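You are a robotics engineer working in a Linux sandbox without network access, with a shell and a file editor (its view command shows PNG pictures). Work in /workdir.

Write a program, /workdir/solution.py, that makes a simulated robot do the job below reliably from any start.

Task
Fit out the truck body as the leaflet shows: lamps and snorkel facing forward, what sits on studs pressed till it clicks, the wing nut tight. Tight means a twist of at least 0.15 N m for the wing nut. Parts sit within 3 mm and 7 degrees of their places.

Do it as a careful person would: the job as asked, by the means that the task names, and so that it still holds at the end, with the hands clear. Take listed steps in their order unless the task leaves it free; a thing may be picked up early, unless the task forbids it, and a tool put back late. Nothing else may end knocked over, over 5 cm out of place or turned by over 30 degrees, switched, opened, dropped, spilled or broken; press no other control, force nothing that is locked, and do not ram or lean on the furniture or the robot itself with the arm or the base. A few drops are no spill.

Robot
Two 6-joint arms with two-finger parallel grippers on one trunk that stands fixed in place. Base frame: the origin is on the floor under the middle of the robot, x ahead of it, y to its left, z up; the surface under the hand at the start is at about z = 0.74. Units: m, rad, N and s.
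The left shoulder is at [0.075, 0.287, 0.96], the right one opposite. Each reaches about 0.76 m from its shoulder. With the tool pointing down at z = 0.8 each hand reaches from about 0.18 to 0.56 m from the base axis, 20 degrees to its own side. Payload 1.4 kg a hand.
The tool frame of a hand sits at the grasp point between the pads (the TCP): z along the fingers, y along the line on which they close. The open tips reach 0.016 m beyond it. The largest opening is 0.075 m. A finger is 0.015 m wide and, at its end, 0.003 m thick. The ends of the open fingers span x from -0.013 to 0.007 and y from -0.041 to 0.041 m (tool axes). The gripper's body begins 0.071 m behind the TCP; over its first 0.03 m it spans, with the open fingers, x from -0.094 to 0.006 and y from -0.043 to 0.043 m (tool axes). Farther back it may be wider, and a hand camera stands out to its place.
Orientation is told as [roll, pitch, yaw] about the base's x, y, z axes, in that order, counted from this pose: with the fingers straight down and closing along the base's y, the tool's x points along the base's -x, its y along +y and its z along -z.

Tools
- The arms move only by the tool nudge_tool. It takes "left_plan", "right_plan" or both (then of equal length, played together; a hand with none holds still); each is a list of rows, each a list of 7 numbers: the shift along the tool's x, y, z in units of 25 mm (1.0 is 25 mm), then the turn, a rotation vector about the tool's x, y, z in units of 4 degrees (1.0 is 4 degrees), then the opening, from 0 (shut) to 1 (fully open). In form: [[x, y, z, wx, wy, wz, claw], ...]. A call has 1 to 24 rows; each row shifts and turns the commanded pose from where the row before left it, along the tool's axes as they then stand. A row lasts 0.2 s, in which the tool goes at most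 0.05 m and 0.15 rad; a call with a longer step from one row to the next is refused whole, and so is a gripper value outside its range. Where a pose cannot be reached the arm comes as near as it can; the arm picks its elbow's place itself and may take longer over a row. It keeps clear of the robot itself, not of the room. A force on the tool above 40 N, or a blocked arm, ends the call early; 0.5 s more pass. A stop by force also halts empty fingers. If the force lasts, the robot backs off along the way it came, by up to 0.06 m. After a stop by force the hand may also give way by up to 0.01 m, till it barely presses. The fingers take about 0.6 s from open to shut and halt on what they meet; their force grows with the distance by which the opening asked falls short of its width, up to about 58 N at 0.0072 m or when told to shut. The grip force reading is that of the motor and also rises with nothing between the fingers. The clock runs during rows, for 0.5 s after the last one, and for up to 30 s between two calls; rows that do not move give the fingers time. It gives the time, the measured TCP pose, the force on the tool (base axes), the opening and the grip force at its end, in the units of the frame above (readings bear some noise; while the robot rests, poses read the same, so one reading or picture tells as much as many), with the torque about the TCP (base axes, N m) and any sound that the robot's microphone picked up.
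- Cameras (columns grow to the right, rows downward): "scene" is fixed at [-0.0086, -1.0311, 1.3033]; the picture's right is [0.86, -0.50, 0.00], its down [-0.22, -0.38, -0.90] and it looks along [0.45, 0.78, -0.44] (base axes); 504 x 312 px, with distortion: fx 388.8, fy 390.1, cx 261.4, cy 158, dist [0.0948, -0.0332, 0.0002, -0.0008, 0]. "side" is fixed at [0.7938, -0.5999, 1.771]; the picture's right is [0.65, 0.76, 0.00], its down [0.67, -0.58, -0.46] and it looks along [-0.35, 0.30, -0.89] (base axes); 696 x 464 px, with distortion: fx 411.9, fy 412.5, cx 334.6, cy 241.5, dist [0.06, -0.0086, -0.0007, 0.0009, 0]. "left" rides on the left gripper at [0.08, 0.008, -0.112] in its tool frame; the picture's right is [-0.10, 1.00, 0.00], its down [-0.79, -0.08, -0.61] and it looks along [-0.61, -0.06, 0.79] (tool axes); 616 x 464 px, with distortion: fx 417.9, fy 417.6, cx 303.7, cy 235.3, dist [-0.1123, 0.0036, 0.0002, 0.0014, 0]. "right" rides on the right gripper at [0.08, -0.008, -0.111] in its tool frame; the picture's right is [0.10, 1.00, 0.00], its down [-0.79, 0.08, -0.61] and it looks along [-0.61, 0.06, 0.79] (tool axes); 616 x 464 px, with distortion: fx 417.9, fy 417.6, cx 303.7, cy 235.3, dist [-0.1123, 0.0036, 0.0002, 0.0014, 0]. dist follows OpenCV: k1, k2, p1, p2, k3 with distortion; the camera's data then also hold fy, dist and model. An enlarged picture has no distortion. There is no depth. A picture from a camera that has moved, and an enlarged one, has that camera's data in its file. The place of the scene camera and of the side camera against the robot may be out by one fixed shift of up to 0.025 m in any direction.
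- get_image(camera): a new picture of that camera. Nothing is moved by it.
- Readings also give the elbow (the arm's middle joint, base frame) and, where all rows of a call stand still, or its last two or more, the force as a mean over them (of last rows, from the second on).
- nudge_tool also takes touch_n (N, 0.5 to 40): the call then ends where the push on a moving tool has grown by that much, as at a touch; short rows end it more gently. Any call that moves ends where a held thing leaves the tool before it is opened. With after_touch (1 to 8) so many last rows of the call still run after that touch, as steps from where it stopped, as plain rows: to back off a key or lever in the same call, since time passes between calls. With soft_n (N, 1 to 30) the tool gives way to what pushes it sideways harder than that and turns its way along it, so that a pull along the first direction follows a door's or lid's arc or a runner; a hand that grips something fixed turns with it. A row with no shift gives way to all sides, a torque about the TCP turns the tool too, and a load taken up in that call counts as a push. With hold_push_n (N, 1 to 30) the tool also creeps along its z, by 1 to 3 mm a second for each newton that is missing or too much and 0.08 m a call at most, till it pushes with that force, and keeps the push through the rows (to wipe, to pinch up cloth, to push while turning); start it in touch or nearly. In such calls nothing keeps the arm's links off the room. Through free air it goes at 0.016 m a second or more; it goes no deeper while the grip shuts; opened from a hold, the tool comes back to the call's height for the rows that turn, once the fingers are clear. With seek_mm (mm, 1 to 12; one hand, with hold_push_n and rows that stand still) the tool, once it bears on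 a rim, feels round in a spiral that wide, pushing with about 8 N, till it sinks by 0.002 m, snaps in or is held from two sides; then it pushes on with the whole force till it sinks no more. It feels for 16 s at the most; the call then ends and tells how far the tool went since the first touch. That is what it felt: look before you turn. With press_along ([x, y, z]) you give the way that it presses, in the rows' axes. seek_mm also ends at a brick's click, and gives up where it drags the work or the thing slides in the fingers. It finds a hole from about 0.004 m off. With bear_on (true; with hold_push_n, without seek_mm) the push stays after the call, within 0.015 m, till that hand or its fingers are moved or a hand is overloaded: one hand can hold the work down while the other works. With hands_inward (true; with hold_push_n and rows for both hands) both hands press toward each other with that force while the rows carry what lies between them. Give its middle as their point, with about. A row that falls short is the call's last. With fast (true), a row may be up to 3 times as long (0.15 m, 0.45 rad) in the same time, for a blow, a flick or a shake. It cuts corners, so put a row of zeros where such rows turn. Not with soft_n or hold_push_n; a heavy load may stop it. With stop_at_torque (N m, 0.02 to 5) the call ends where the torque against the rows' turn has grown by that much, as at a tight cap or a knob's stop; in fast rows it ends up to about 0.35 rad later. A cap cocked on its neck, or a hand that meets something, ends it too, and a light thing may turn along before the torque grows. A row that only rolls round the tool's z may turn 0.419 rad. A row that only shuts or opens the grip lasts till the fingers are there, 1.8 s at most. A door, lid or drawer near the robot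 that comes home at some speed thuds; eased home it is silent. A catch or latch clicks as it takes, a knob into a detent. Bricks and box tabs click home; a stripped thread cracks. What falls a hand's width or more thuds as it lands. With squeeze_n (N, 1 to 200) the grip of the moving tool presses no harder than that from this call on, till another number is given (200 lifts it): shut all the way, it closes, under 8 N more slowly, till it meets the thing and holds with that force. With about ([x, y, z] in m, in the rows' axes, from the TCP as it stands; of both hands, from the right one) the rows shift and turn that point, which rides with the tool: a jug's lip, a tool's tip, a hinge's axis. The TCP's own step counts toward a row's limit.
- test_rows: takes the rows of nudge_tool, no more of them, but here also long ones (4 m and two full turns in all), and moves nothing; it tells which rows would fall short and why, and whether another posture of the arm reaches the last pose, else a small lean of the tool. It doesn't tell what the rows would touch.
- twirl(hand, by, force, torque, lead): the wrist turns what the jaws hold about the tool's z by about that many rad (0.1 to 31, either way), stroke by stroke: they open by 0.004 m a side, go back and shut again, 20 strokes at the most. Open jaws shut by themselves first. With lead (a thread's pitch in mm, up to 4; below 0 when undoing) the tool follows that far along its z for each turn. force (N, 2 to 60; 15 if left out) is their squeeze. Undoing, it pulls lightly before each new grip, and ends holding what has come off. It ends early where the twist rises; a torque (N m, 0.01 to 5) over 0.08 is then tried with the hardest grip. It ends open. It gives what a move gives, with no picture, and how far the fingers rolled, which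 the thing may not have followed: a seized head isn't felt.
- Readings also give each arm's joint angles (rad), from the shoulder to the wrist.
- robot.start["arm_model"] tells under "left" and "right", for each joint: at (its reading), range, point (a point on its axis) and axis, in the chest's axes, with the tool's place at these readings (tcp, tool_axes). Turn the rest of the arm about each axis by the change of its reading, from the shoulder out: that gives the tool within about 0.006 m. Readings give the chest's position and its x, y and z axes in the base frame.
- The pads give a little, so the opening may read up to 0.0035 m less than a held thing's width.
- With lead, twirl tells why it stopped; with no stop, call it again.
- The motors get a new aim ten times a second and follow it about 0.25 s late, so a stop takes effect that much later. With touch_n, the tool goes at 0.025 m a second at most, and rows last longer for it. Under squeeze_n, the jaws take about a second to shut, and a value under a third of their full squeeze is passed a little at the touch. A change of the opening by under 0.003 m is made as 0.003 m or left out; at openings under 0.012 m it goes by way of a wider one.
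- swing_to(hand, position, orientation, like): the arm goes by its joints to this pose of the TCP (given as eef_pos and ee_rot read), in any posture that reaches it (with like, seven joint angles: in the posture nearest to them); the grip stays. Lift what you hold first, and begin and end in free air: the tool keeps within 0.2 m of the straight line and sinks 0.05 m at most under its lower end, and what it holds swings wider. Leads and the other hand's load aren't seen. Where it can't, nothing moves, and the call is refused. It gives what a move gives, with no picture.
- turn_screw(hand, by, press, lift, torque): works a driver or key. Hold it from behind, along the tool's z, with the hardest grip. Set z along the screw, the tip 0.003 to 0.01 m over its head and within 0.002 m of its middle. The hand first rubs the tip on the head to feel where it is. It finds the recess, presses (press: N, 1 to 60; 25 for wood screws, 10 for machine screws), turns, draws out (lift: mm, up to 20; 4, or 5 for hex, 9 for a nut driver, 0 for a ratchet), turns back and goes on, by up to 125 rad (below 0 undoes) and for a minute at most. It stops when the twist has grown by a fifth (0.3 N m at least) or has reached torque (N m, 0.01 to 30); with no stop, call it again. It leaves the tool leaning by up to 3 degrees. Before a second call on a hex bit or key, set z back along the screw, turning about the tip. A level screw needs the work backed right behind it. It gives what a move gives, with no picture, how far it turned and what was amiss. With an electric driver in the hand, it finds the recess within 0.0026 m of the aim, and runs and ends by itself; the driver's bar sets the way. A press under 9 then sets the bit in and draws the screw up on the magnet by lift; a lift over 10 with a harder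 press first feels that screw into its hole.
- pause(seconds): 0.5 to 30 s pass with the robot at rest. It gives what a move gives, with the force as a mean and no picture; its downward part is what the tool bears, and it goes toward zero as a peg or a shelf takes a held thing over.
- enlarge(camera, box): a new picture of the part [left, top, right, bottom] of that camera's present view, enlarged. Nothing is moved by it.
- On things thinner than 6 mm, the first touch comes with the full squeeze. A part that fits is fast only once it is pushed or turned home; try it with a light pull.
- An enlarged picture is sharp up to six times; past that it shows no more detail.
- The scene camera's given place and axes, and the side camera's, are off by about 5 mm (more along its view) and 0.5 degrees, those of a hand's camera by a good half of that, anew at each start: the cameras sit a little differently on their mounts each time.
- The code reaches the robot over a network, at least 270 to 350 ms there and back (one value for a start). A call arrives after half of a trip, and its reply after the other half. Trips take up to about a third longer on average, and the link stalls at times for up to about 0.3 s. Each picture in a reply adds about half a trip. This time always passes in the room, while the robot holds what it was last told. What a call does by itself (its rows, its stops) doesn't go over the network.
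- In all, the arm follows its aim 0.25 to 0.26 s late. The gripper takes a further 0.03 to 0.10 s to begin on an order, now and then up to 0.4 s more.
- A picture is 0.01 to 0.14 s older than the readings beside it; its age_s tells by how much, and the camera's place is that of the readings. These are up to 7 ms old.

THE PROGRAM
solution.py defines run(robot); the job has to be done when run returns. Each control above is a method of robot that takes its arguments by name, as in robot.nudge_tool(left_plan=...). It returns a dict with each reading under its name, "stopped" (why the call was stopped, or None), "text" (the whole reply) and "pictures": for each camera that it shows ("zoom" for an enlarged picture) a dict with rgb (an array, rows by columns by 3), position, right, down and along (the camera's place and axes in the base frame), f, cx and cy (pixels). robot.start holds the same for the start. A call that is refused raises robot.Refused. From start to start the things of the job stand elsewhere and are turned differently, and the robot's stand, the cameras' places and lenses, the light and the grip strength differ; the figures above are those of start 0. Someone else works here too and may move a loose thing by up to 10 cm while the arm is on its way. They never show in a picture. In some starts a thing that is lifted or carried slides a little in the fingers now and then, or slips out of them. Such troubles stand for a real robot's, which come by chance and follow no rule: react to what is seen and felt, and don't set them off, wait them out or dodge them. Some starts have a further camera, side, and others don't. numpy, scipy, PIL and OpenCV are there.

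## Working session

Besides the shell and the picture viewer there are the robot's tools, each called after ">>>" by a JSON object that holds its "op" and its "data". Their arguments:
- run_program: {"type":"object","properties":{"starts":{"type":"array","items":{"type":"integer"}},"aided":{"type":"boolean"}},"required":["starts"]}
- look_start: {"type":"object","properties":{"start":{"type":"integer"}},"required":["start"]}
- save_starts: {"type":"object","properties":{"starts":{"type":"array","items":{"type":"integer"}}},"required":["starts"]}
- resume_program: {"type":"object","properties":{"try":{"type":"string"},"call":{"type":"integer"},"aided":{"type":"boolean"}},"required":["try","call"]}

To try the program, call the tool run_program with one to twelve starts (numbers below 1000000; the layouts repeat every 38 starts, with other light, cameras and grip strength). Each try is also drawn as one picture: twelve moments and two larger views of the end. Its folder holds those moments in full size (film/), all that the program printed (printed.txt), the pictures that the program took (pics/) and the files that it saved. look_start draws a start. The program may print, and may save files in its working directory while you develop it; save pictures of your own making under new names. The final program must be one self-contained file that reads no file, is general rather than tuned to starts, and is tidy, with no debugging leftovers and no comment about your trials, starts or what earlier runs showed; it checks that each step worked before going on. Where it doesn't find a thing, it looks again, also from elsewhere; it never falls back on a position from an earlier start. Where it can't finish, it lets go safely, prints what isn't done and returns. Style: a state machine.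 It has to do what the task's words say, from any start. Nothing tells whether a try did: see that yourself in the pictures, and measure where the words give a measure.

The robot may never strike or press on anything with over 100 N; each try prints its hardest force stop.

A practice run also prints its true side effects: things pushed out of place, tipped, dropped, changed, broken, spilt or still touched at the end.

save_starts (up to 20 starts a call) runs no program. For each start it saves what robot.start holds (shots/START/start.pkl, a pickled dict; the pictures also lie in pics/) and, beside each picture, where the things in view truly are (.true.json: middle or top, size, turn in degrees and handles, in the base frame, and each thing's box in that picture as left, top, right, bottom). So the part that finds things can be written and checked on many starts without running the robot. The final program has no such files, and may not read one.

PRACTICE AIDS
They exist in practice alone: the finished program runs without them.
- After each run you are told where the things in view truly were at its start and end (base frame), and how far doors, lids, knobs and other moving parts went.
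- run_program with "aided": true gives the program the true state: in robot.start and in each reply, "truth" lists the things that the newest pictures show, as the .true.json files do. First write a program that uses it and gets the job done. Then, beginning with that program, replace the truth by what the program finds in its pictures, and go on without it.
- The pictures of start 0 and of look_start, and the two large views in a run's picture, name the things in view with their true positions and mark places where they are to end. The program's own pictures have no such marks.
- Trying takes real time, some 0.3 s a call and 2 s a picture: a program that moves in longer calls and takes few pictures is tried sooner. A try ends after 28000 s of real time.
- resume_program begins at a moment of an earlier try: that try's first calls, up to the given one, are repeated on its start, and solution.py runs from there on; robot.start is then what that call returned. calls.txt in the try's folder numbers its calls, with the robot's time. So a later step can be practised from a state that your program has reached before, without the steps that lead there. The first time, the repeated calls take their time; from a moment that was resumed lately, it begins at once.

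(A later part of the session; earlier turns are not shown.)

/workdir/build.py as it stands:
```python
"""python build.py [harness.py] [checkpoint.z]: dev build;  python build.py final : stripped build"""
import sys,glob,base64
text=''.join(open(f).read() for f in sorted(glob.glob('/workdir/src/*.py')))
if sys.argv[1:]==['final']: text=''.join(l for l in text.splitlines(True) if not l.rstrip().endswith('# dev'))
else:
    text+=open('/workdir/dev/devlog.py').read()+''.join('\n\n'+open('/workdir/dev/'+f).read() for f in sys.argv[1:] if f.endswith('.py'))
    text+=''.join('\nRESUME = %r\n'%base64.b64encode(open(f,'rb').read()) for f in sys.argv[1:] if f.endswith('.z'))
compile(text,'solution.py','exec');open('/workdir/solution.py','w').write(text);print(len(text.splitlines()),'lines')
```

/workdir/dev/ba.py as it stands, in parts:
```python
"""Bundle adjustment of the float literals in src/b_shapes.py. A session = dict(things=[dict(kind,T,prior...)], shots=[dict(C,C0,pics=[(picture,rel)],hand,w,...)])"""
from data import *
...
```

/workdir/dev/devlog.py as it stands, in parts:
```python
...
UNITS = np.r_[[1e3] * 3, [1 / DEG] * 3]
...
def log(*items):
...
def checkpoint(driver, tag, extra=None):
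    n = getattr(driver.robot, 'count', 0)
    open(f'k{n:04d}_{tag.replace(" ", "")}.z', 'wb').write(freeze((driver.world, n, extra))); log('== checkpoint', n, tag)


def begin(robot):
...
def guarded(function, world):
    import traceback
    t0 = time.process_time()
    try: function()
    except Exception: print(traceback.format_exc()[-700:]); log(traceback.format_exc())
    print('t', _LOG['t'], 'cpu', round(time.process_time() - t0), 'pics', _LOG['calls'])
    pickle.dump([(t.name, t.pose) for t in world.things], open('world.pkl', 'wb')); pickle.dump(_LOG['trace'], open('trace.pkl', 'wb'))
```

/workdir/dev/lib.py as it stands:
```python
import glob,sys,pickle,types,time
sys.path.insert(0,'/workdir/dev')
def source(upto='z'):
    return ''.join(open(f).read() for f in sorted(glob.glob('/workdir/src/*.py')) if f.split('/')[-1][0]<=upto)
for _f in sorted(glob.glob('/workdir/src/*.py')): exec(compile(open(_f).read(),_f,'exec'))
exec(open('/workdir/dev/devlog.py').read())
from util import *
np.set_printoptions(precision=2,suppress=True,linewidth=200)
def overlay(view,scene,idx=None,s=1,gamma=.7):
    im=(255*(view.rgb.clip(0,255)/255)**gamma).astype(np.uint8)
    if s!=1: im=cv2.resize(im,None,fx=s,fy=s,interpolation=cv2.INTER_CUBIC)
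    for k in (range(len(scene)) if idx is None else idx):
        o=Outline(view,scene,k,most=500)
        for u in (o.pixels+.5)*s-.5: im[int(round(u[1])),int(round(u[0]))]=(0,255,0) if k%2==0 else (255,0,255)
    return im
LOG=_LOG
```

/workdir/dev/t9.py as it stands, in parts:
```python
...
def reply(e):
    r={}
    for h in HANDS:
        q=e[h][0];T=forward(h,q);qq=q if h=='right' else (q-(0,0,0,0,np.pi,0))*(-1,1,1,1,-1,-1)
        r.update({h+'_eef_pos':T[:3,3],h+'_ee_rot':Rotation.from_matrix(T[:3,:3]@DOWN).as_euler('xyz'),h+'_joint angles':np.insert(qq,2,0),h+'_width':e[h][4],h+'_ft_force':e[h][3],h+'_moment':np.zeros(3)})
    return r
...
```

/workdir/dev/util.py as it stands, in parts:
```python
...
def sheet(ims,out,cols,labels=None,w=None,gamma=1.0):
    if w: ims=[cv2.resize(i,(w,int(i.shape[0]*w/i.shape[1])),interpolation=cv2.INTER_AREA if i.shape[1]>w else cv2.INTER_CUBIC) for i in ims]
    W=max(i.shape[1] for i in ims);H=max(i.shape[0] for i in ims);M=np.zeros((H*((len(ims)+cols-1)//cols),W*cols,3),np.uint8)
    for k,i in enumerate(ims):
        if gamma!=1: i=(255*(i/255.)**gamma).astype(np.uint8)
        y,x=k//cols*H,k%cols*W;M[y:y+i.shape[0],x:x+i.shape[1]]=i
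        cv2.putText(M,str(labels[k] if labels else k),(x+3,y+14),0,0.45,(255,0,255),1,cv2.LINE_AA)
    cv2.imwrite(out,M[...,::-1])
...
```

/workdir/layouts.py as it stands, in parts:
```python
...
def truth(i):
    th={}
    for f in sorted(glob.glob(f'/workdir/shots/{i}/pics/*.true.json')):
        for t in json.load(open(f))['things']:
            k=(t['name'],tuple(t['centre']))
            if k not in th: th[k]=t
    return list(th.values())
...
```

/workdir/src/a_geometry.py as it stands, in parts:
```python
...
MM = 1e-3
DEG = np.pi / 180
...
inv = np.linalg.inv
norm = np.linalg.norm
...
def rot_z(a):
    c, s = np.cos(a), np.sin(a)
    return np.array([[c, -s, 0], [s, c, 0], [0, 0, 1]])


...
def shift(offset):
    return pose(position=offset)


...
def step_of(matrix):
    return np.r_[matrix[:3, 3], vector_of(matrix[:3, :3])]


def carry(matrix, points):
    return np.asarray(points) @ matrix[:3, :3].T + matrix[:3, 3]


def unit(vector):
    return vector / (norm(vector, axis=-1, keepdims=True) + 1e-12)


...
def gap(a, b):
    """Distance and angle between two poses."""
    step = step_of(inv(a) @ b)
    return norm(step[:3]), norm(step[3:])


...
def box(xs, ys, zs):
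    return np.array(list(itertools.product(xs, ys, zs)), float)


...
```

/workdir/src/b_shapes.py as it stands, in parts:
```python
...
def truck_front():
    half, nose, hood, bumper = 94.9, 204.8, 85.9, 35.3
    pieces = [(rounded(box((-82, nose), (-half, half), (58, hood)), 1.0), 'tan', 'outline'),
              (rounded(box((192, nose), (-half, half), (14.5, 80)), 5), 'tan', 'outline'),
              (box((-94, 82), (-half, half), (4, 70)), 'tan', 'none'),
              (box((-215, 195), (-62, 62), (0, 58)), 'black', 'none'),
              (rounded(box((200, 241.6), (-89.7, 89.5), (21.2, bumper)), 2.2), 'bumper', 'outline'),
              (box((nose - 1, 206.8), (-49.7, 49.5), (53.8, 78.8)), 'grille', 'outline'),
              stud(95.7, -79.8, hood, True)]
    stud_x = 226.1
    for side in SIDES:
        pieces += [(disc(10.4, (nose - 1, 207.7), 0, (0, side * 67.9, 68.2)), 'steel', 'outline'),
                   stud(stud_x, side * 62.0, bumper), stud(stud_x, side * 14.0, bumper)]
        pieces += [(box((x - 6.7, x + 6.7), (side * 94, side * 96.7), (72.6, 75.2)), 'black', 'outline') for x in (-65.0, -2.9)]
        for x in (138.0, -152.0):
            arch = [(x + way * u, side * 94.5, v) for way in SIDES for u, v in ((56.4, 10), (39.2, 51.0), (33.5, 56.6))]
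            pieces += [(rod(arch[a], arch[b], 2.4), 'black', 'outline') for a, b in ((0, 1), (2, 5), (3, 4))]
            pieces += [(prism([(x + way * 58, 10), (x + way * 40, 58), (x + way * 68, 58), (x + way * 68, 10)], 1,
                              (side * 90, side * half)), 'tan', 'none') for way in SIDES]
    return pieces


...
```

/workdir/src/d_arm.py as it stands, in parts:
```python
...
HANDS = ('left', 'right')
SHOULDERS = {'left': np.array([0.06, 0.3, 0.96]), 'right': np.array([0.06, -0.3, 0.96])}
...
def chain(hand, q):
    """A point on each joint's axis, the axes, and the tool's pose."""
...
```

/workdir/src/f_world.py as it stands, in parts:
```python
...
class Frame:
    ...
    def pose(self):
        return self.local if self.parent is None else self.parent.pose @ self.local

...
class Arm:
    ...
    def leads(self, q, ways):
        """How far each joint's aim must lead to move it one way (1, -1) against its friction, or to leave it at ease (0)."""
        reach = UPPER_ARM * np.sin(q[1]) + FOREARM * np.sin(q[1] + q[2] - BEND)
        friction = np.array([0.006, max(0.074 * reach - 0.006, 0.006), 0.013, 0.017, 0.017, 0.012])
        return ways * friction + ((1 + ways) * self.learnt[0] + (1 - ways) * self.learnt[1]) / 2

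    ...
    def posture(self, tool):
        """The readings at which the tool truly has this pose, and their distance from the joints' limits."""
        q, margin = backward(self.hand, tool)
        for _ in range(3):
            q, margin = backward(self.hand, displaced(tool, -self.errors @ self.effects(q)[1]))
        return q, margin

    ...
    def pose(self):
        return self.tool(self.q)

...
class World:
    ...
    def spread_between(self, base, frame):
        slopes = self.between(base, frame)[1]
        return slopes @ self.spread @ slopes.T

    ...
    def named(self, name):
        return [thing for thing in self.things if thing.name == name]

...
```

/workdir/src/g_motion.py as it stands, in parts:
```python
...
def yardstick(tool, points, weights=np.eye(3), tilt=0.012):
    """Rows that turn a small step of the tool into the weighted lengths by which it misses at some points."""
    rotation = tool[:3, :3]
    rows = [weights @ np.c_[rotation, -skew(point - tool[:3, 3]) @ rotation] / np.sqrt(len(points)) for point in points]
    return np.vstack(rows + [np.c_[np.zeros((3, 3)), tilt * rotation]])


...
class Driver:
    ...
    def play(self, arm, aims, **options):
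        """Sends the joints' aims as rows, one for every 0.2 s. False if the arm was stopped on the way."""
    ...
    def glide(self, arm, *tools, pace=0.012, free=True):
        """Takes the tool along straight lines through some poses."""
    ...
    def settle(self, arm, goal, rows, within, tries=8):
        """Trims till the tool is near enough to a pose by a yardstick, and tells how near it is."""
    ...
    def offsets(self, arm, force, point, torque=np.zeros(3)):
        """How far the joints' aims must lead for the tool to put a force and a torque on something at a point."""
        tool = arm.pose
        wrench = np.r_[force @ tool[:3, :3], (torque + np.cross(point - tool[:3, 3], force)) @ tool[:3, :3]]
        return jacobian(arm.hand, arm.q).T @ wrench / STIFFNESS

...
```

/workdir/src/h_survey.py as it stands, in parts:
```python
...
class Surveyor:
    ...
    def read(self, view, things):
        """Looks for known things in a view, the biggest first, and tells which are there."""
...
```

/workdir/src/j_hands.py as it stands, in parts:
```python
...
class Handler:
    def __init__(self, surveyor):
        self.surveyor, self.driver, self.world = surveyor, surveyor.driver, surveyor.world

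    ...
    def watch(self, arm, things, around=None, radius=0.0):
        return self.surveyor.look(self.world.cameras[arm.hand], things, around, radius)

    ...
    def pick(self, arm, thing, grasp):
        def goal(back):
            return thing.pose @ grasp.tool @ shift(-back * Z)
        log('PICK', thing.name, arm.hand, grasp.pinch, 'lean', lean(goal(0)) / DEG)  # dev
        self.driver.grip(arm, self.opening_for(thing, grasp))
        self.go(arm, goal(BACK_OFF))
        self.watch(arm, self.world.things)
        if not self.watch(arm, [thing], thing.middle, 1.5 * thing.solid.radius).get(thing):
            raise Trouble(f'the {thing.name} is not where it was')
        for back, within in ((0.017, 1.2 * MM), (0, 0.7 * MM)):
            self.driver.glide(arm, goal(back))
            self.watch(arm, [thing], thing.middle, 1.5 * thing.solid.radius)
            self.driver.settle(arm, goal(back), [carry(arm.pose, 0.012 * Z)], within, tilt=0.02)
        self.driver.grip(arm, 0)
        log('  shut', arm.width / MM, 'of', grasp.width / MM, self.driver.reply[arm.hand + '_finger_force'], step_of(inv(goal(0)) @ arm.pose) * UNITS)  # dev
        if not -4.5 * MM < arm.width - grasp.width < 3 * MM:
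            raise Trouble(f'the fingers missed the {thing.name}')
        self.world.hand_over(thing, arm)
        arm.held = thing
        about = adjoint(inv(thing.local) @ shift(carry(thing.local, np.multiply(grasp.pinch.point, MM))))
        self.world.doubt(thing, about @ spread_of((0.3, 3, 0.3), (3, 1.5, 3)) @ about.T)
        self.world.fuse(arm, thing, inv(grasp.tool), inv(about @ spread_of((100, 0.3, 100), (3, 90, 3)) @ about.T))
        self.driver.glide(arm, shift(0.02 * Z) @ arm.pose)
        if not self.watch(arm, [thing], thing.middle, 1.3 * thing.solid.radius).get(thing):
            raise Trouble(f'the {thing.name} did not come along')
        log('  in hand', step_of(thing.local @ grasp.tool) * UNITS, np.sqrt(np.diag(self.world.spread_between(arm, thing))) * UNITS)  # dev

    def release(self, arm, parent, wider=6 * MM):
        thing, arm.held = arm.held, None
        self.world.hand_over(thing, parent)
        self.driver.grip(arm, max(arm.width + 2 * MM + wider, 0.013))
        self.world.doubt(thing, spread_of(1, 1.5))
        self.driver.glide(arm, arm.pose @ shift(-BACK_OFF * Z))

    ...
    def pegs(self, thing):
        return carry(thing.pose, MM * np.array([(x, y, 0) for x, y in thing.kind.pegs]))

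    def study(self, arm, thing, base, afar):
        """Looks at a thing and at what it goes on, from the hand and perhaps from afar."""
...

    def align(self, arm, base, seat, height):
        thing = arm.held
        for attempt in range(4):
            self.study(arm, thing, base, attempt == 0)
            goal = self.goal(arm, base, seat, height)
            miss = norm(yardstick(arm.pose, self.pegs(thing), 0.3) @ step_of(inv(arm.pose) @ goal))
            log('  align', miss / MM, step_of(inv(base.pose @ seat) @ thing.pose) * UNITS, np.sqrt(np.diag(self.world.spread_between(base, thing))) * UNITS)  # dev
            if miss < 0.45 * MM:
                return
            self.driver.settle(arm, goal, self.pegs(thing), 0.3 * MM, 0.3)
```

View /workdir/tmp/a.png

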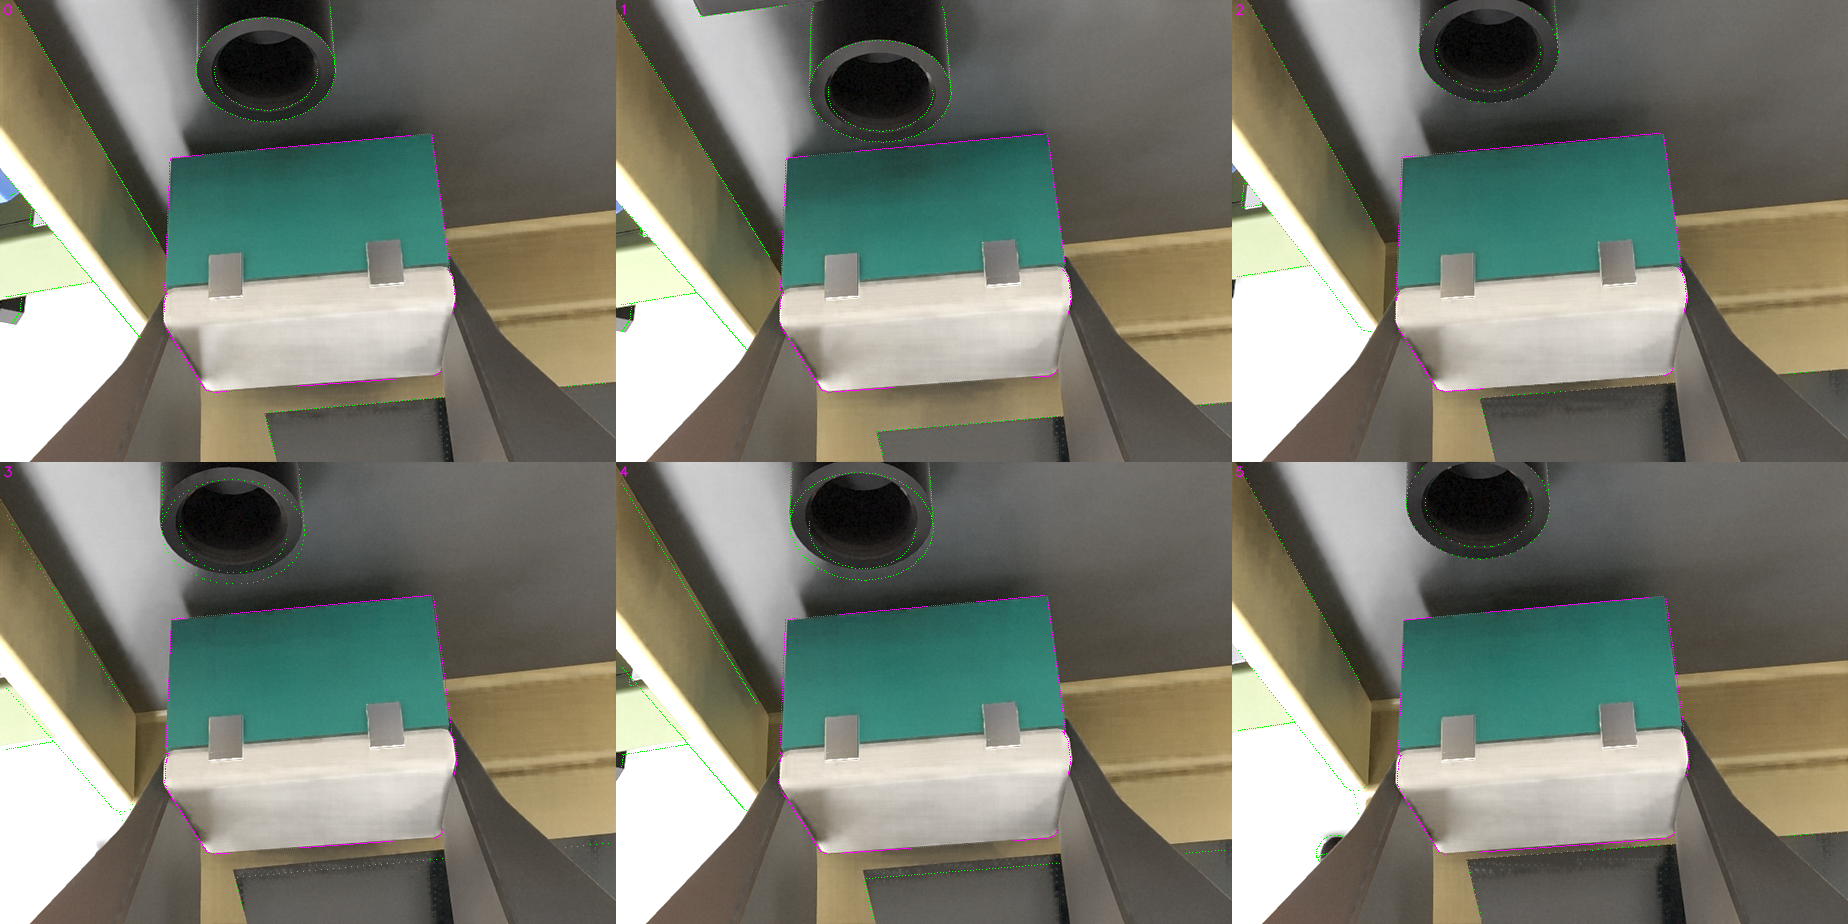

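```bash
cd /workdir; python - <<'EOF'
import re
p='src/b_shapes.py';s=open(p).read()
s=s.replace("""              (box((-94, 82), (-half, half), (4, 70)), 'tan', 'none'),""","""              (box((-94, 82), (-half, half), (4, 60)), 'tan', 'none'),""")
open(p,'w').write(s)
p='src/j_hands.py';s=open(p).read()
s=s.replace("self.driver.settle(arm, goal(back), [carry(arm.pose, 0.012 * Z)], within, tilt=0.02)","self.driver.settle(arm, goal(back), yardstick(arm.pose, [carry(arm.pose, 0.012 * Z)], tilt=0.02), within)")
i=s.index("    def align(")
s=s[:i]+'''    def drop_line(self, arm, point):
        """The way that a point on the hand goes when only the shoulder lowers it, for each unit of height and of the joint's turn."""
        points, axes, _ = chain(arm.hand, arm.q)
        way = np.cross(axes[1], point - points[1])
        return way / way[2], -way[2]

    def hover(self, arm, base, seat, offset, above=3.5 * MM):
        """Brings the held thing to where the shoulder alone will lower it onto its studs."""
        thing = arm.held
        for attempt in range(3):
            way = self.drop_line(arm, self.pegs(thing).mean(0))[0]
            goal = shift(offset + above * way) @ self.goal(arm, base, seat, thing.kind.entry * MM)
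            rows = yardstick(arm.pose, self.pegs(thing), np.eye(3) - np.outer(way, Z) + 0.15 * np.outer(Z, Z))
            miss = norm(rows @ step_of(inv(arm.pose) @ goal))
            log('  hover', miss / MM, step_of(inv(base.pose @ seat) @ thing.pose) * UNITS, np.sqrt(np.diag(self.world.spread_between(base, thing))) * UNITS)  # dev
            if attempt and miss < (0.4 + 0.2 * attempt) * MM:
                return
            if gap(arm.pose, goal)[0] > 6 * MM:
                self.driver.glide(arm, goal)
                self.study(arm, thing, base, False)
            self.driver.settle(arm, goal, rows, 0.4 * MM)
            self.study(arm, thing, base, False)

    def land(self, arm, point, drop, force=4.0):
        """Lowers a point on the hand by the shoulder till it bears on something; tells the aim at which it just touches."""
        shoulder = np.eye(6)[1]
        start = arm.q + arm.leads(arm.q, shoulder)
        touch = start + shoulder * max(drop, 0) / self.drop_line(arm, point)[1]
        push = self.driver.offsets(arm, -force * Z, point)
        self.driver.play(arm, [start, touch] + [touch + share * push for share in (0.25, 0.5, 0.75, 1, 1)])
'''
open(p,'w').write(s)
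EOF
cat > dev/e13.py <<'EOF'
def run(robot):
    W, D, S, extra = begin(robot); H = Handler(S); rng = np.random.default_rng(0)
    def go():
        seat, hand = extra; arm = W.arms[hand]; thing = arm.held; base = W.named('truck')[0]
        rel = lambda: step_of(inv(base.pose @ seat) @ thing.pose)
        state = lambda tag: log('  ' + tag, rel() * UNITS, 'F', arm.force, arm.width / MM)
        D.glide(arm, H.goal(arm, base, seat, 0.03)); H.watch(arm, W.things); H.study(arm, thing, base, False)
        for k in range(6):
            offset = base.pose[:3, :3] @ (0.0008, 0.0002, 0) + rng.normal(0, 0.0007, 3) * (1, 1, 0) * (k > 1)
            H.hover(arm, base, seat, offset)
            H.land(arm, H.pegs(thing).mean(0), rel()[2] - thing.kind.entry * MM); state('landed')
            if rel()[2] < 0.0028: break
            D.glide(arm, shift(0.008 * Z) @ arm.pose, free=False); state('lifted')
        q0 = arm.q; point = H.pegs(thing).mean(0); unitf = D.offsets(arm, -Z, point); log('unit', unitf / MM)
        f0 = 4
        for f in (6, 8, 10, 12, 14, 16, 18, 20, 23, 26):
            ok = D.play(arm, [q0 + g * unitf for g in (f, f, f)]); state(f'push {f}')
            if 'click' in D.reply['text'] or not ok: log(D.reply['text']); break
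        D.play(arm, np.linspace(arm.aim, arm.q, 4)); state('eased')
        H.release(arm, base); H.study(arm, thing, base, True); state('left')
        checkpoint(D, 'coolerdone')
    guarded(go, W)
EOF
python build.py e13.py runs/018_start14/k0133_cooleraligned.z
```

```text
2127 lines
```

>>> {"op": "resume_program", "data": {"try": "018_start14", "call": 133}}

```text
start 14: the program ran to its end; ended at 397 s after 49 calls; force stops 0; side effects: none; picture: runs/029_start14/film.png
truly, at the start (base frame, m): truck body middle [0.467, -0.247, 0.818], turned -87.0 degrees; fuel can middle [0.628, 0.021, 0.763], turned 53.0 degrees; water can middle [0.315, -0.161, 0.763], turned -80.0 degrees; model extinguisher middle [0.545, 0.228, 0.763], turned 74.0 degrees; spare tyre middle [0.313, 0.284, 0.757], turned 80.0 degrees; roof rack middle [0.546, -0.646, 0.756], turned -160.0 degrees; spot lamp middle [0.253, -0.17, 0.747], turned 170.0 degrees; spot lamp middle [0.263, -0.276, 0.747], turned -32.0 degrees; spot lamp middle [0.289, -0.427, 0.747], turned -64.0 degrees; spot lamp middle [0.296, -0.593, 0.747], turned 5.0 degrees; recovery board middle [0.272, -0.079, 0.756], turned -83.0 degrees; recovery board middle [0.322, -0.072, 0.756], turned -83.0 degrees; cargo case middle [0.309, -0.222, 0.754], turned -171.0 degrees; snorkel middle [0.31, -0.683, 0.748], turned 10.0 degrees; winch middle [0.617, -0.305, 0.751], turned -77.0 degrees; bull bar middle [0.382, -0.65, 0.748], turned -170.0 degrees
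truly, at the end (base frame, m): truck body middle [0.467, -0.247, 0.818], turned -87.0 degrees; water can middle [0.315, -0.161, 0.763], turned -80.0 degrees; model extinguisher middle [0.545, 0.228, 0.763], turned 74.0 degrees; spare tyre middle [0.313, 0.284, 0.757], turned 80.0 degrees; roof rack middle [0.546, -0.646, 0.756], turned -160.0 degrees; spot lamp middle [0.253, -0.17, 0.747], turned 170.0 degrees; spot lamp middle [0.263, -0.276, 0.747], turned -32.0 degrees; spot lamp middle [0.289, -0.427, 0.747], turned -64.0 degrees; spot lamp middle [0.296, -0.593, 0.747], turned 5.0 degrees; recovery board middle [0.272, -0.079, 0.756], turned -83.0 degrees; recovery board middle [0.322, -0.072, 0.756], turned -83.0 degrees; cargo case middle [0.309, -0.222, 0.754], turned -171.0 degrees; snorkel middle [0.31, -0.683, 0.748], turned 10.0 degrees; winch middle [0.617, -0.305, 0.751], turned -77.0 degrees; bull bar middle [0.382, -0.65, 0.748], turned -170.0 degrees; cool box middle [0.412, -0.137, 0.822], turned -88.0 degrees
t 395.0 cpu 4 pics 11
```

```bash
cd /workdir; grep -v "trim\|   ->" runs/029_start14/log.txt | cut -c1-260
```

```text
 325.5    grid left 0.88 182.03 4.52
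 325.5    see left truck  0.69 1281.72 6.36 [0.88 -0.30 0.86 0.18 -0.07 -0.10]
 325.5    see left cooler  0.80 225.24 0.26 [-0.06 0.07 -0.02 0.03 0.03 0.07]
 325.5    see left water can  0.79 146.10 0.22 [-0.05 0.09 0.07 0.06 0.01 -0.04]
 325.5    see left case  0.80 191.09 1.16 [-0.07 0.14 -0.07 0.00 0.05 0.19]
 325.5    see left lamp  0.71 73.62 1.60 [0.17 0.15 0.01 -0.11 -0.01 -0.16]
 325.5    see left lamp  0.71 119.92 1.81 [-0.25 0.11 0.08 -0.17 0.06 -0.38]
 325.5    see left truck  0.72 386.06 5.09 [0.40 -0.23 0.10 0.01 -0.08 -0.06]
 325.5    see left cooler  0.82 224.11 0.38 [0.05 0.09 -0.02 0.01 -0.08 -0.03]
 325.5   hover 9.31 [-0.15 3.51 29.67 -0.02 -0.58 -0.44] [0.21 0.14 0.17 0.13 0.19 0.15]
 329.2    see left truck wide 0.68 412.48 12.37 [1.54 -1.74 0.52 0.05 0.08 -0.35]
 329.2    see left cooler  0.79 225.78 3.66 [0.00 0.26 0.01 -0.13 -0.02 0.02]
 339.8   settled 6 0.53
 339.8    see left truck wide 0.69 407.14 3.78 [-0.47 0.12 -0.93 -0.21 0.06 -0.04]
 339.8    see left cooler  0.78 223.70 1.29 [0.05 0.00 -0.18 -0.03 -0.00 -0.03]
 339.8   hover 0.72 [-1.13 0.21 6.98 0.08 0.70 -0.10] [0.25 0.20 0.22 0.13 0.18 0.14]
 343.8   settled 2 0.44
 343.8    see left truck  0.65 409.22 2.05 [0.01 -0.17 0.11 0.03 -0.03 -0.14]
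 343.8    see left cooler  0.79 224.27 0.88 [0.07 0.03 -0.13 -0.04 -0.02 -0.03]
 343.8   hover 0.44 [-1.04 -0.26 6.94 -0.15 0.67 -0.32] [0.22 0.17 0.19 0.12 0.17 0.14]
 346.8   landed [-0.56 0.01 5.14 -0.04 0.50 -0.32] F [0.40 0.30 7] 50.00
 348.8   lifted [0.61 1.14 11.66 0.21 0.24 -0.30] F [1 -2.10 0.30] 50.00
 348.8   hover 3.49 [0.61 1.14 11.66 0.21 0.24 -0.30] [0.58 0.55 0.56 0.15 0.19 0.16]
 352.1   settled 2 0.20
 352.1    see left truck wide 0.68 399.50 1.15 [0.28 -0.23 0.58 0.07 -0.04 -0.04]
 352.1    see left cooler  0.77 250.81 1.31 [0.03 0.16 -0.03 -0.06 -0.03 0.02]
 352.1   hover 0.31 [-1.45 -1.00 9.23 -0.02 0.45 -0.45] [0.23 0.19 0.21 0.12 0.16 0.13]
 355.3   landed [-0.20 -0.09 4.68 0.26 0.05 -0.50] F [-3.40 3.70 5.80] 50.00
 357.3   lifted [0.97 0.87 11.60 0.51 -0.18 -0.40] F [-0.80 -0.20 -0.20] 50.00
 357.3   hover 3.79 [0.97 0.87 11.60 0.51 -0.18 -0.40] [0.60 0.58 0.62 0.15 0.19 0.16]
 367.1   settled 6 0.52
 367.1    see left truck wide 0.68 395.82 0.54 [-0.14 0.54 0.30 0.07 0.02 0.01]
 367.1    see left cooler  0.79 223.42 0.08 [-0.00 0.00 0.01 -0.06 -0.02 -0.01]
 367.1   hover 0.68 [-0.94 -1.23 8.92 0.00 0.11 -1.61] [0.23 0.19 0.21 0.11 0.16 0.13]
 371.2   settled 2 0.28
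 371.2    see left truck wide 0.66 412.81 1.72 [0.39 -0.57 0.03 -0.11 -0.08 -0.06]
 371.2    see left cooler  0.77 250.45 18.33 [0.36 0.17 -0.56 -0.01 -0.09 -0.01]
 371.2   hover 0.50 [-0.30 -1.76 7.69 0.17 -0.09 -0.12] [0.22 0.19 0.20 0.11 0.15 0.12]
 374.3   landed [2.09 0.44 0.53 0.69 -0.67 -0.19] F [-0.90 -0.10 5.70] 50.00
 374.3 unit [-0.11 6.74 3.92 6.24 -2.45 0.07]
 375.7   push 6 [2.17 0.34 0.27 0.62 -0.67 -0.30] F [0.53 -1.07 6.60] 50.00
 377.1   push 8 [2.35 0.41 -0.77 0.55 -0.57 -0.16] F [4.50 -5.17 9.75] 50.00
 378.6   push 10 [2.46 0.45 -1.04 0.53 -0.59 -0.25] F [3.51 -4.06 10.87] 50.00
 380.0   push 12 [3.67 1.40 -2.26 0.67 -0.78 -0.28] F [-1.55 0.95 10.52] 50.00
 381.6   push 14 [3.75 1.37 -2.61 0.67 -0.82 -0.31] F [0.11 -0.62 12.10] 50.00
 383.0   push 16 [4.28 1.84 -3.09 0.78 -0.94 -0.29] F [0.63 -0.94 14.59] 50.00
 384.4   push 18 [4.60 2.10 -3.64 0.84 -1.02 -0.31] F [-2.60 2.07 15.13] 50.00
 385.8   !! nudge_tool None ['heard: snap']
 385.8   push 20 [5.78 2.50 -6.32 0.84 -1.22 -0.34] F [1.28 -2.53 18.92] 50.00
 387.3   push 23 [6.15 3.39 -7.35 0.95 -1.37 -0.39] F [0.03 -1.11 21.08] 50.20
 388.7   push 26 [6.47 3.62 -8.34 1.00 -1.47 -0.47] F [0.29 -1.58 23.71] 50.20
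 390.9   eased [1.30 0.41 -0.33 0.15 -0.24 -0.52] F [3.10 -2.50 3.40] 50.20
 395.0    see left truck wide 0.69 452.01 0.87 [-0.07 0.27 -0.14 -0.11 0.10 0.00]
 395.0    see left cooler wide 0.80 249.54 1.67 [-0.18 -0.75 1.37 -0.14 0.18 0.12]
 395.0    see scene truck  0.69 1313.43 63.32 [-12.15 4.76 -6.59 0.33 0.21 0.20]
 395.0    see side truck  0.43 523.47 8.83 [-1.27 0.93 -1.74 -0.19 0.18 0.09]
 395.0   left [1.18 -0.15 0.91 -0.02 -0.04 -0.40] F [-0.30 0.40 0.40] 58.10
 395.0 == checkpoint 182 coolerdone
```

```bash
cd /workdir
cat layouts.py | head -20; cat > dev/lay.py <<'EOF'
from lib import *
sys.path.insert(0,'/workdir')
from layouts import truth
NM={'truck body':'truck','fuel can':'fuel can','water can':'water can','model extinguisher':'extinguisher','spare tyre':'tyre','roof rack':'rack','spot lamp':'lamp','recovery board':'board','cargo case':'case','snorkel':'snorkel','winch':'winch','bull bar':'bull bar'}
SZ={'truck':(486,190),'fuel can':(16,34),'water can':(16,34),'extinguisher':(14,14),'tyre':(85,85),'rack':(136,156),'lamp':(28,20),'board':(100,28),'case':(56,35),'snorkel':(20,70),'winch':(27,46),'bull bar':(75,138)}
ims=[]
for i in range(38):
    im=np.full((150,230,3),255,np.uint8);P=lambda p:(int(115-p[1]*140),int(140-p[0]*140))
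    for h in HANDS: cv2.circle(im,P(SHOULDERS[h]),int(.55*140),(200,200,255),1)
    for t in truth(i):
        n=NM[t['name']];c=box((-.5,.5),(-.5,.5),(0,))[[0,1,3,2]]*(*SZ[n],0)*MM@rot_z(t['yaw']*DEG).T+t['centre']
        cv2.polylines(im,[np.array([P(p) for p in c])],True,{'truck':(150,100,0),'board':(255,120,0),'lamp':(200,180,0),'rack':(0,0,0)}.get(n,(0,120,0)),1)
        if n=='truck': print(i,np.round(t['centre'][:2],2),round(t['yaw']),end='; ');cv2.circle(im,P(c[2:].mean(0)),3,(255,0,0),-1)
    ims.append(im)
sheet(ims,'/workdir/tmp/a.png',8)
EOF
rm tmp/a.png; cd dev; python lay.py
```

```text
import json,glob,numpy as np,pickle,cv2
def truth(i):
    th={}
    for f in sorted(glob.glob(f'/workdir/shots/{i}/pics/*.true.json')):
        for t in json.load(open(f))['things']:
            k=(t['name'],tuple(t['centre']))
            if k not in th: th[k]=t
    return list(th.values())
if __name__=='__main__':
    S=200;W,H=270,180
    M=np.full((H*7,W*6,3),255,np.uint8)
    col={'truck body':(100,180,210),'fuel can':(0,0,200),'water can':(200,0,0),'model extinguisher':(200,0,200),'spare tyre':(0,0,0),'roof rack':(60,60,60),'spot lamp':(0,190,190),'recovery board':(0,120,255),'cargo case':(0,130,0),'snorkel':(0,0,0),'winch':(0,0,255),'bull bar':(150,150,150)}
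    for i in range(38):
        ox,oy=i%6*W,i//6*H
        P=lambda p:(int(ox+W/2-p[1]*S),int(oy+H-5-p[0]*S))
        cv2.rectangle(M,(ox,oy),(ox+W,oy+H),(0,0,0),1)
        cv2.putText(M,str(i),(ox+3,oy+15),0,0.5,(0,0,0),1)
        for y in(.3,-.3): cv2.circle(M,P((.06,y)),4,(0,0,0),-1)
        for t in truth(i):
            c=np.array(t['centre'][:2]);a=np.radians(t['yaw']);s=t['size']
0 [ 0.56 -0.13] -104; 1 [ 0.47 -0.15] -90; 2 [ 0.41 -0.04] -89; 3 [ 0.52 -0.15] -90; 4 [ 0.57 -0.15] -90; 5 [ 0.51 -0.02] 93; 6 [0.58 0.07] 83; 7 [ 0.56 -0.01] -94; 8 [0.52 0.01] -87; 9 [ 0.49 -0.04] -84; 10 [ 0.57 -0.1 ] -90; 11 [ 0.54 -0.14] -84; 12 [ 0.5  -0.17] -88; 13 [ 0.44 -0.14] -90; 14 [ 0.47 -0.25] -87; 15 [ 0.53 -0.03] 98; 16 [ 0.56 -0.1 ] -103; 17 [ 0.47 -0.2 ] -90; 18 [ 0.57 -0.15] -90; 19 [ 0.42 -0.04] -91; 20 [ 0.64 -0.12] 72; 21 [ 0.62 -0.02] 85; 22 [ 0.53 -0.14] -91; 23 [ 0.52 -0.1 ] -90; 24 [ 0.54 -0.21] -91; 25 [ 0.62 -0.13] -88; 26 [ 0.42 -0.17] -91; 27 [ 0.54 -0.2 ] 86; 28 [ 0.55 -0.14] -82; 29 [ 0.5  -0.23] -86; 30 [ 0.53 -0.2 ] -96; 31 [ 0.52 -0.04] -93; 32 [ 0.47 -0.15] -88; 33 [ 0.6  -0.11] 94; 34 [0.67 0.04] 87; 35 [ 0.47 -0.05] -90; 36 [ 0.42 -0.08] -91; 37 [ 0.53 -0.11] -91; 
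```

View /workdir/tmp/a.png

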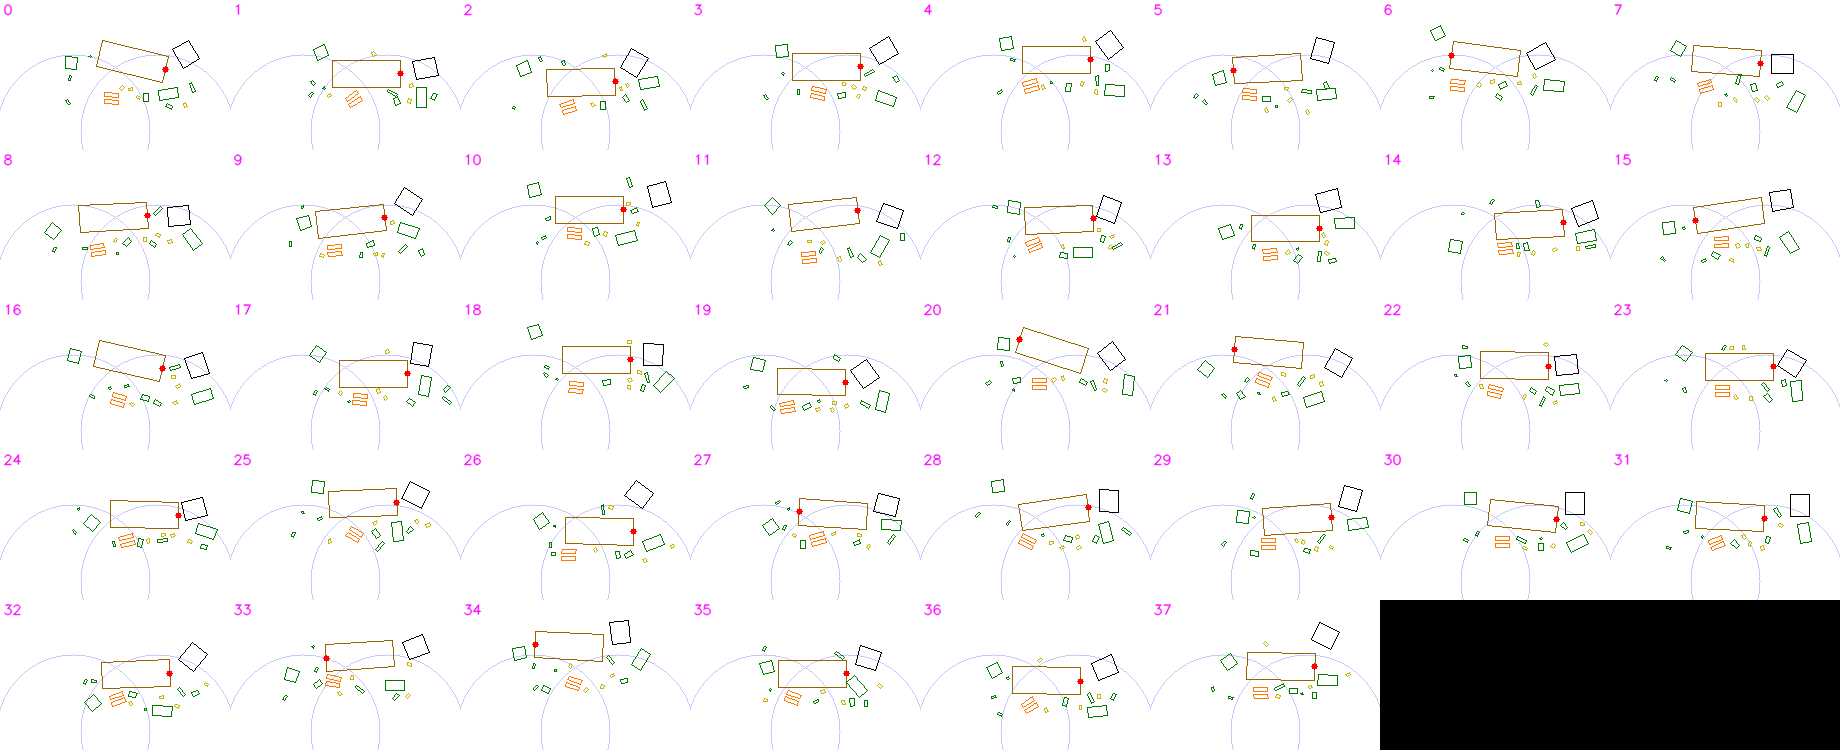

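```bash
cd /workdir; cat >> src/j_hands.py <<'EOF'

    def stroke(self, arm, goal, point, force):
        """Slides the hand to a tool pose while it bears down; the force includes the drag of what it slides on."""
        q = arm.posture(goal)[0]
        ways = np.clip((q - arm.q) / 0.003, -1, 1)
        ways[1] = 1
        aim = q + arm.leads(q, ways) + self.driver.offsets(arm, force, point)
        self.driver.play(arm, [arm.aim + share * (aim - arm.aim) for share in (0.55, 0.8, 1)])

    def feel(self, arm, centre, force=3.0, strokes=14):
        """Slides the held thing about on its studs. True once it has dropped onto them or is held from all sides."""
        thing, start = arm.held, arm.pose
        pegs = self.pegs(thing)
        first, span = pegs.mean(0), norm(pegs - pegs.mean(0), axis=1).max()
        drag, stuck, phase = 0.3 * force, 0, self.random.uniform(0, 2 * np.pi)
        for k in range(strokes):
            point = self.pegs(thing).mean(0)
            target = centre + (1.6 + 0.14 * k) * MM * rot_z(phase + 128 * DEG * k)[:, 0]
            target[2] = min(point[2], first[2])
            twist = rot_z(self.random.uniform(-1, 1) * min((0.3 + 0.05 * k) * MM / max(span, 4 * MM), 1.5 * DEG))
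            way = unit((target - point) * (1, 1, 0))
            self.stroke(arm, shift(target) @ pose(twist) @ shift(-first) @ start, point, drag * way - force * Z)
            now = self.pegs(thing).mean(0)
            short, went = (target - now) @ way, (now - point) @ way
            log('   feel', k, (target - centre) / MM, (now - centre) / MM, 'drag', drag, 'short', short / MM, 'sunk', (first - now)[2] / MM)  # dev
            stuck = stuck + 1 if went < 1.2 * MM + 0.35 * MM * drag and drag > 0.7 * force else 0
            if first[2] - now[2] > 2.6 * MM or stuck > 2:
                return True
            drag = np.clip(drag + 0.2 * short / MM, 0, 1.2 * force)
        return False
EOF
sed -i 's/self.surveyor, self.driver, self.world = surveyor, surveyor.driver, surveyor.world/self.surveyor, self.driver, self.world, self.random = surveyor, surveyor.driver, surveyor.world, surveyor.random/' src/j_hands.py
cat > dev/e14.py <<'EOF'
def run(robot):
    W, D, S, extra = begin(robot); H = Handler(S); rng = np.random.default_rng(0)
    def go():
        seat, hand = extra; arm = W.arms[hand]; thing = arm.held; base = W.named('truck')[0]
        rel = lambda: step_of(inv(base.pose @ seat) @ thing.pose)
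        state = lambda tag: log('  ' + tag, rel() * UNITS, 'F', arm.force, arm.width / MM)
        D.glide(arm, H.goal(arm, base, seat, 0.03)); H.watch(arm, W.things); H.study(arm, thing, base, False)
        for k in range(8):
            offset = base.pose[:3, :3] @ ((0.0012, -0.0001, 0) + 0.002 * rot_z(k * 2.4)[:, 0] * (k < 7))
            H.hover(arm, base, seat, offset)
            H.land(arm, H.pegs(thing).mean(0), rel()[2] - thing.kind.entry * MM, 3); state('landed')
            ok = H.feel(arm, H.pegs(thing).mean(0)); state(f'felt {ok}')
            D.glide(arm, shift(0.012 * Z) @ arm.pose, free=False); state('lifted')
    guarded(go, W)
EOF
python build.py e14.py runs/018_start14/k0133_cooleraligned.z
```

```text
2149 lines
```

>>> {"op": "resume_program", "data": {"try": "018_start14", "call": 133}}

```text
start 14: the program ran to its end; ended at 699 s after 244 calls; force stops 0; side effects: cool box is still touched; picture: runs/030_start14/film.png
truly, at the start (base frame, m): truck body middle [0.467, -0.247, 0.818], turned -87.0 degrees; fuel can middle [0.628, 0.021, 0.763], turned 53.0 degrees; water can middle [0.315, -0.161, 0.763], turned -80.0 degrees; model extinguisher middle [0.545, 0.228, 0.763], turned 74.0 degrees; spare tyre middle [0.313, 0.284, 0.757], turned 80.0 degrees; roof rack middle [0.546, -0.646, 0.756], turned -160.0 degrees; spot lamp middle [0.253, -0.17, 0.747], turned 170.0 degrees; spot lamp middle [0.263, -0.276, 0.747], turned -32.0 degrees; spot lamp middle [0.289, -0.427, 0.747], turned -64.0 degrees; spot lamp middle [0.296, -0.593, 0.747], turned 5.0 degrees; recovery board middle [0.272, -0.079, 0.756], turned -83.0 degrees; recovery board middle [0.322, -0.072, 0.756], turned -83.0 degrees; cargo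 case middle [0.309, -0.222, 0.754], turned -171.0 degrees; snorkel middle [0.31, -0.683, 0.748], turned 10.0 degrees; winch middle [0.617, -0.305, 0.751], turned -77.0 degrees; bull bar middle [0.382, -0.65, 0.748], turned -170.0 degrees
truly, at the end (base frame, m): truck body middle [0.467, -0.247, 0.818], turned -87.0 degrees; water can middle [0.315, -0.161, 0.763], turned -80.0 degrees; spare tyre middle [0.313, 0.284, 0.757], turned 80.0 degrees; roof rack middle [0.546, -0.646, 0.756], turned -160.0 degrees; spot lamp middle [0.253, -0.17, 0.747], turned 170.0 degrees; spot lamp middle [0.263, -0.276, 0.747], turned -32.0 degrees; spot lamp middle [0.289, -0.427, 0.747], turned -64.0 degrees; spot lamp middle [0.296, -0.593, 0.747], turned 5.0 degrees; recovery board middle [0.272, -0.079, 0.756], turned -83.0 degrees; recovery board middle [0.322, -0.072, 0.756], turned -83.0 degrees; cargo case middle [0.309, -0.222, 0.754], turned -171.0 degrees; snorkel middle [0.31, -0.683, 0.748], turned 10.0 degrees; winch middle [0.617, -0.305, 0.751], turned -77.0 degrees; bull bar middle [0.382, -0.65, 0.748], turned -170.0 degrees; cool box middle [0.411, -0.136, 0.833], turned -87.0 degrees; wing nut middle [0.355, 0.079, 0.747], turned 150.0 degrees
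t 698.6 cpu 16 pics 27
```

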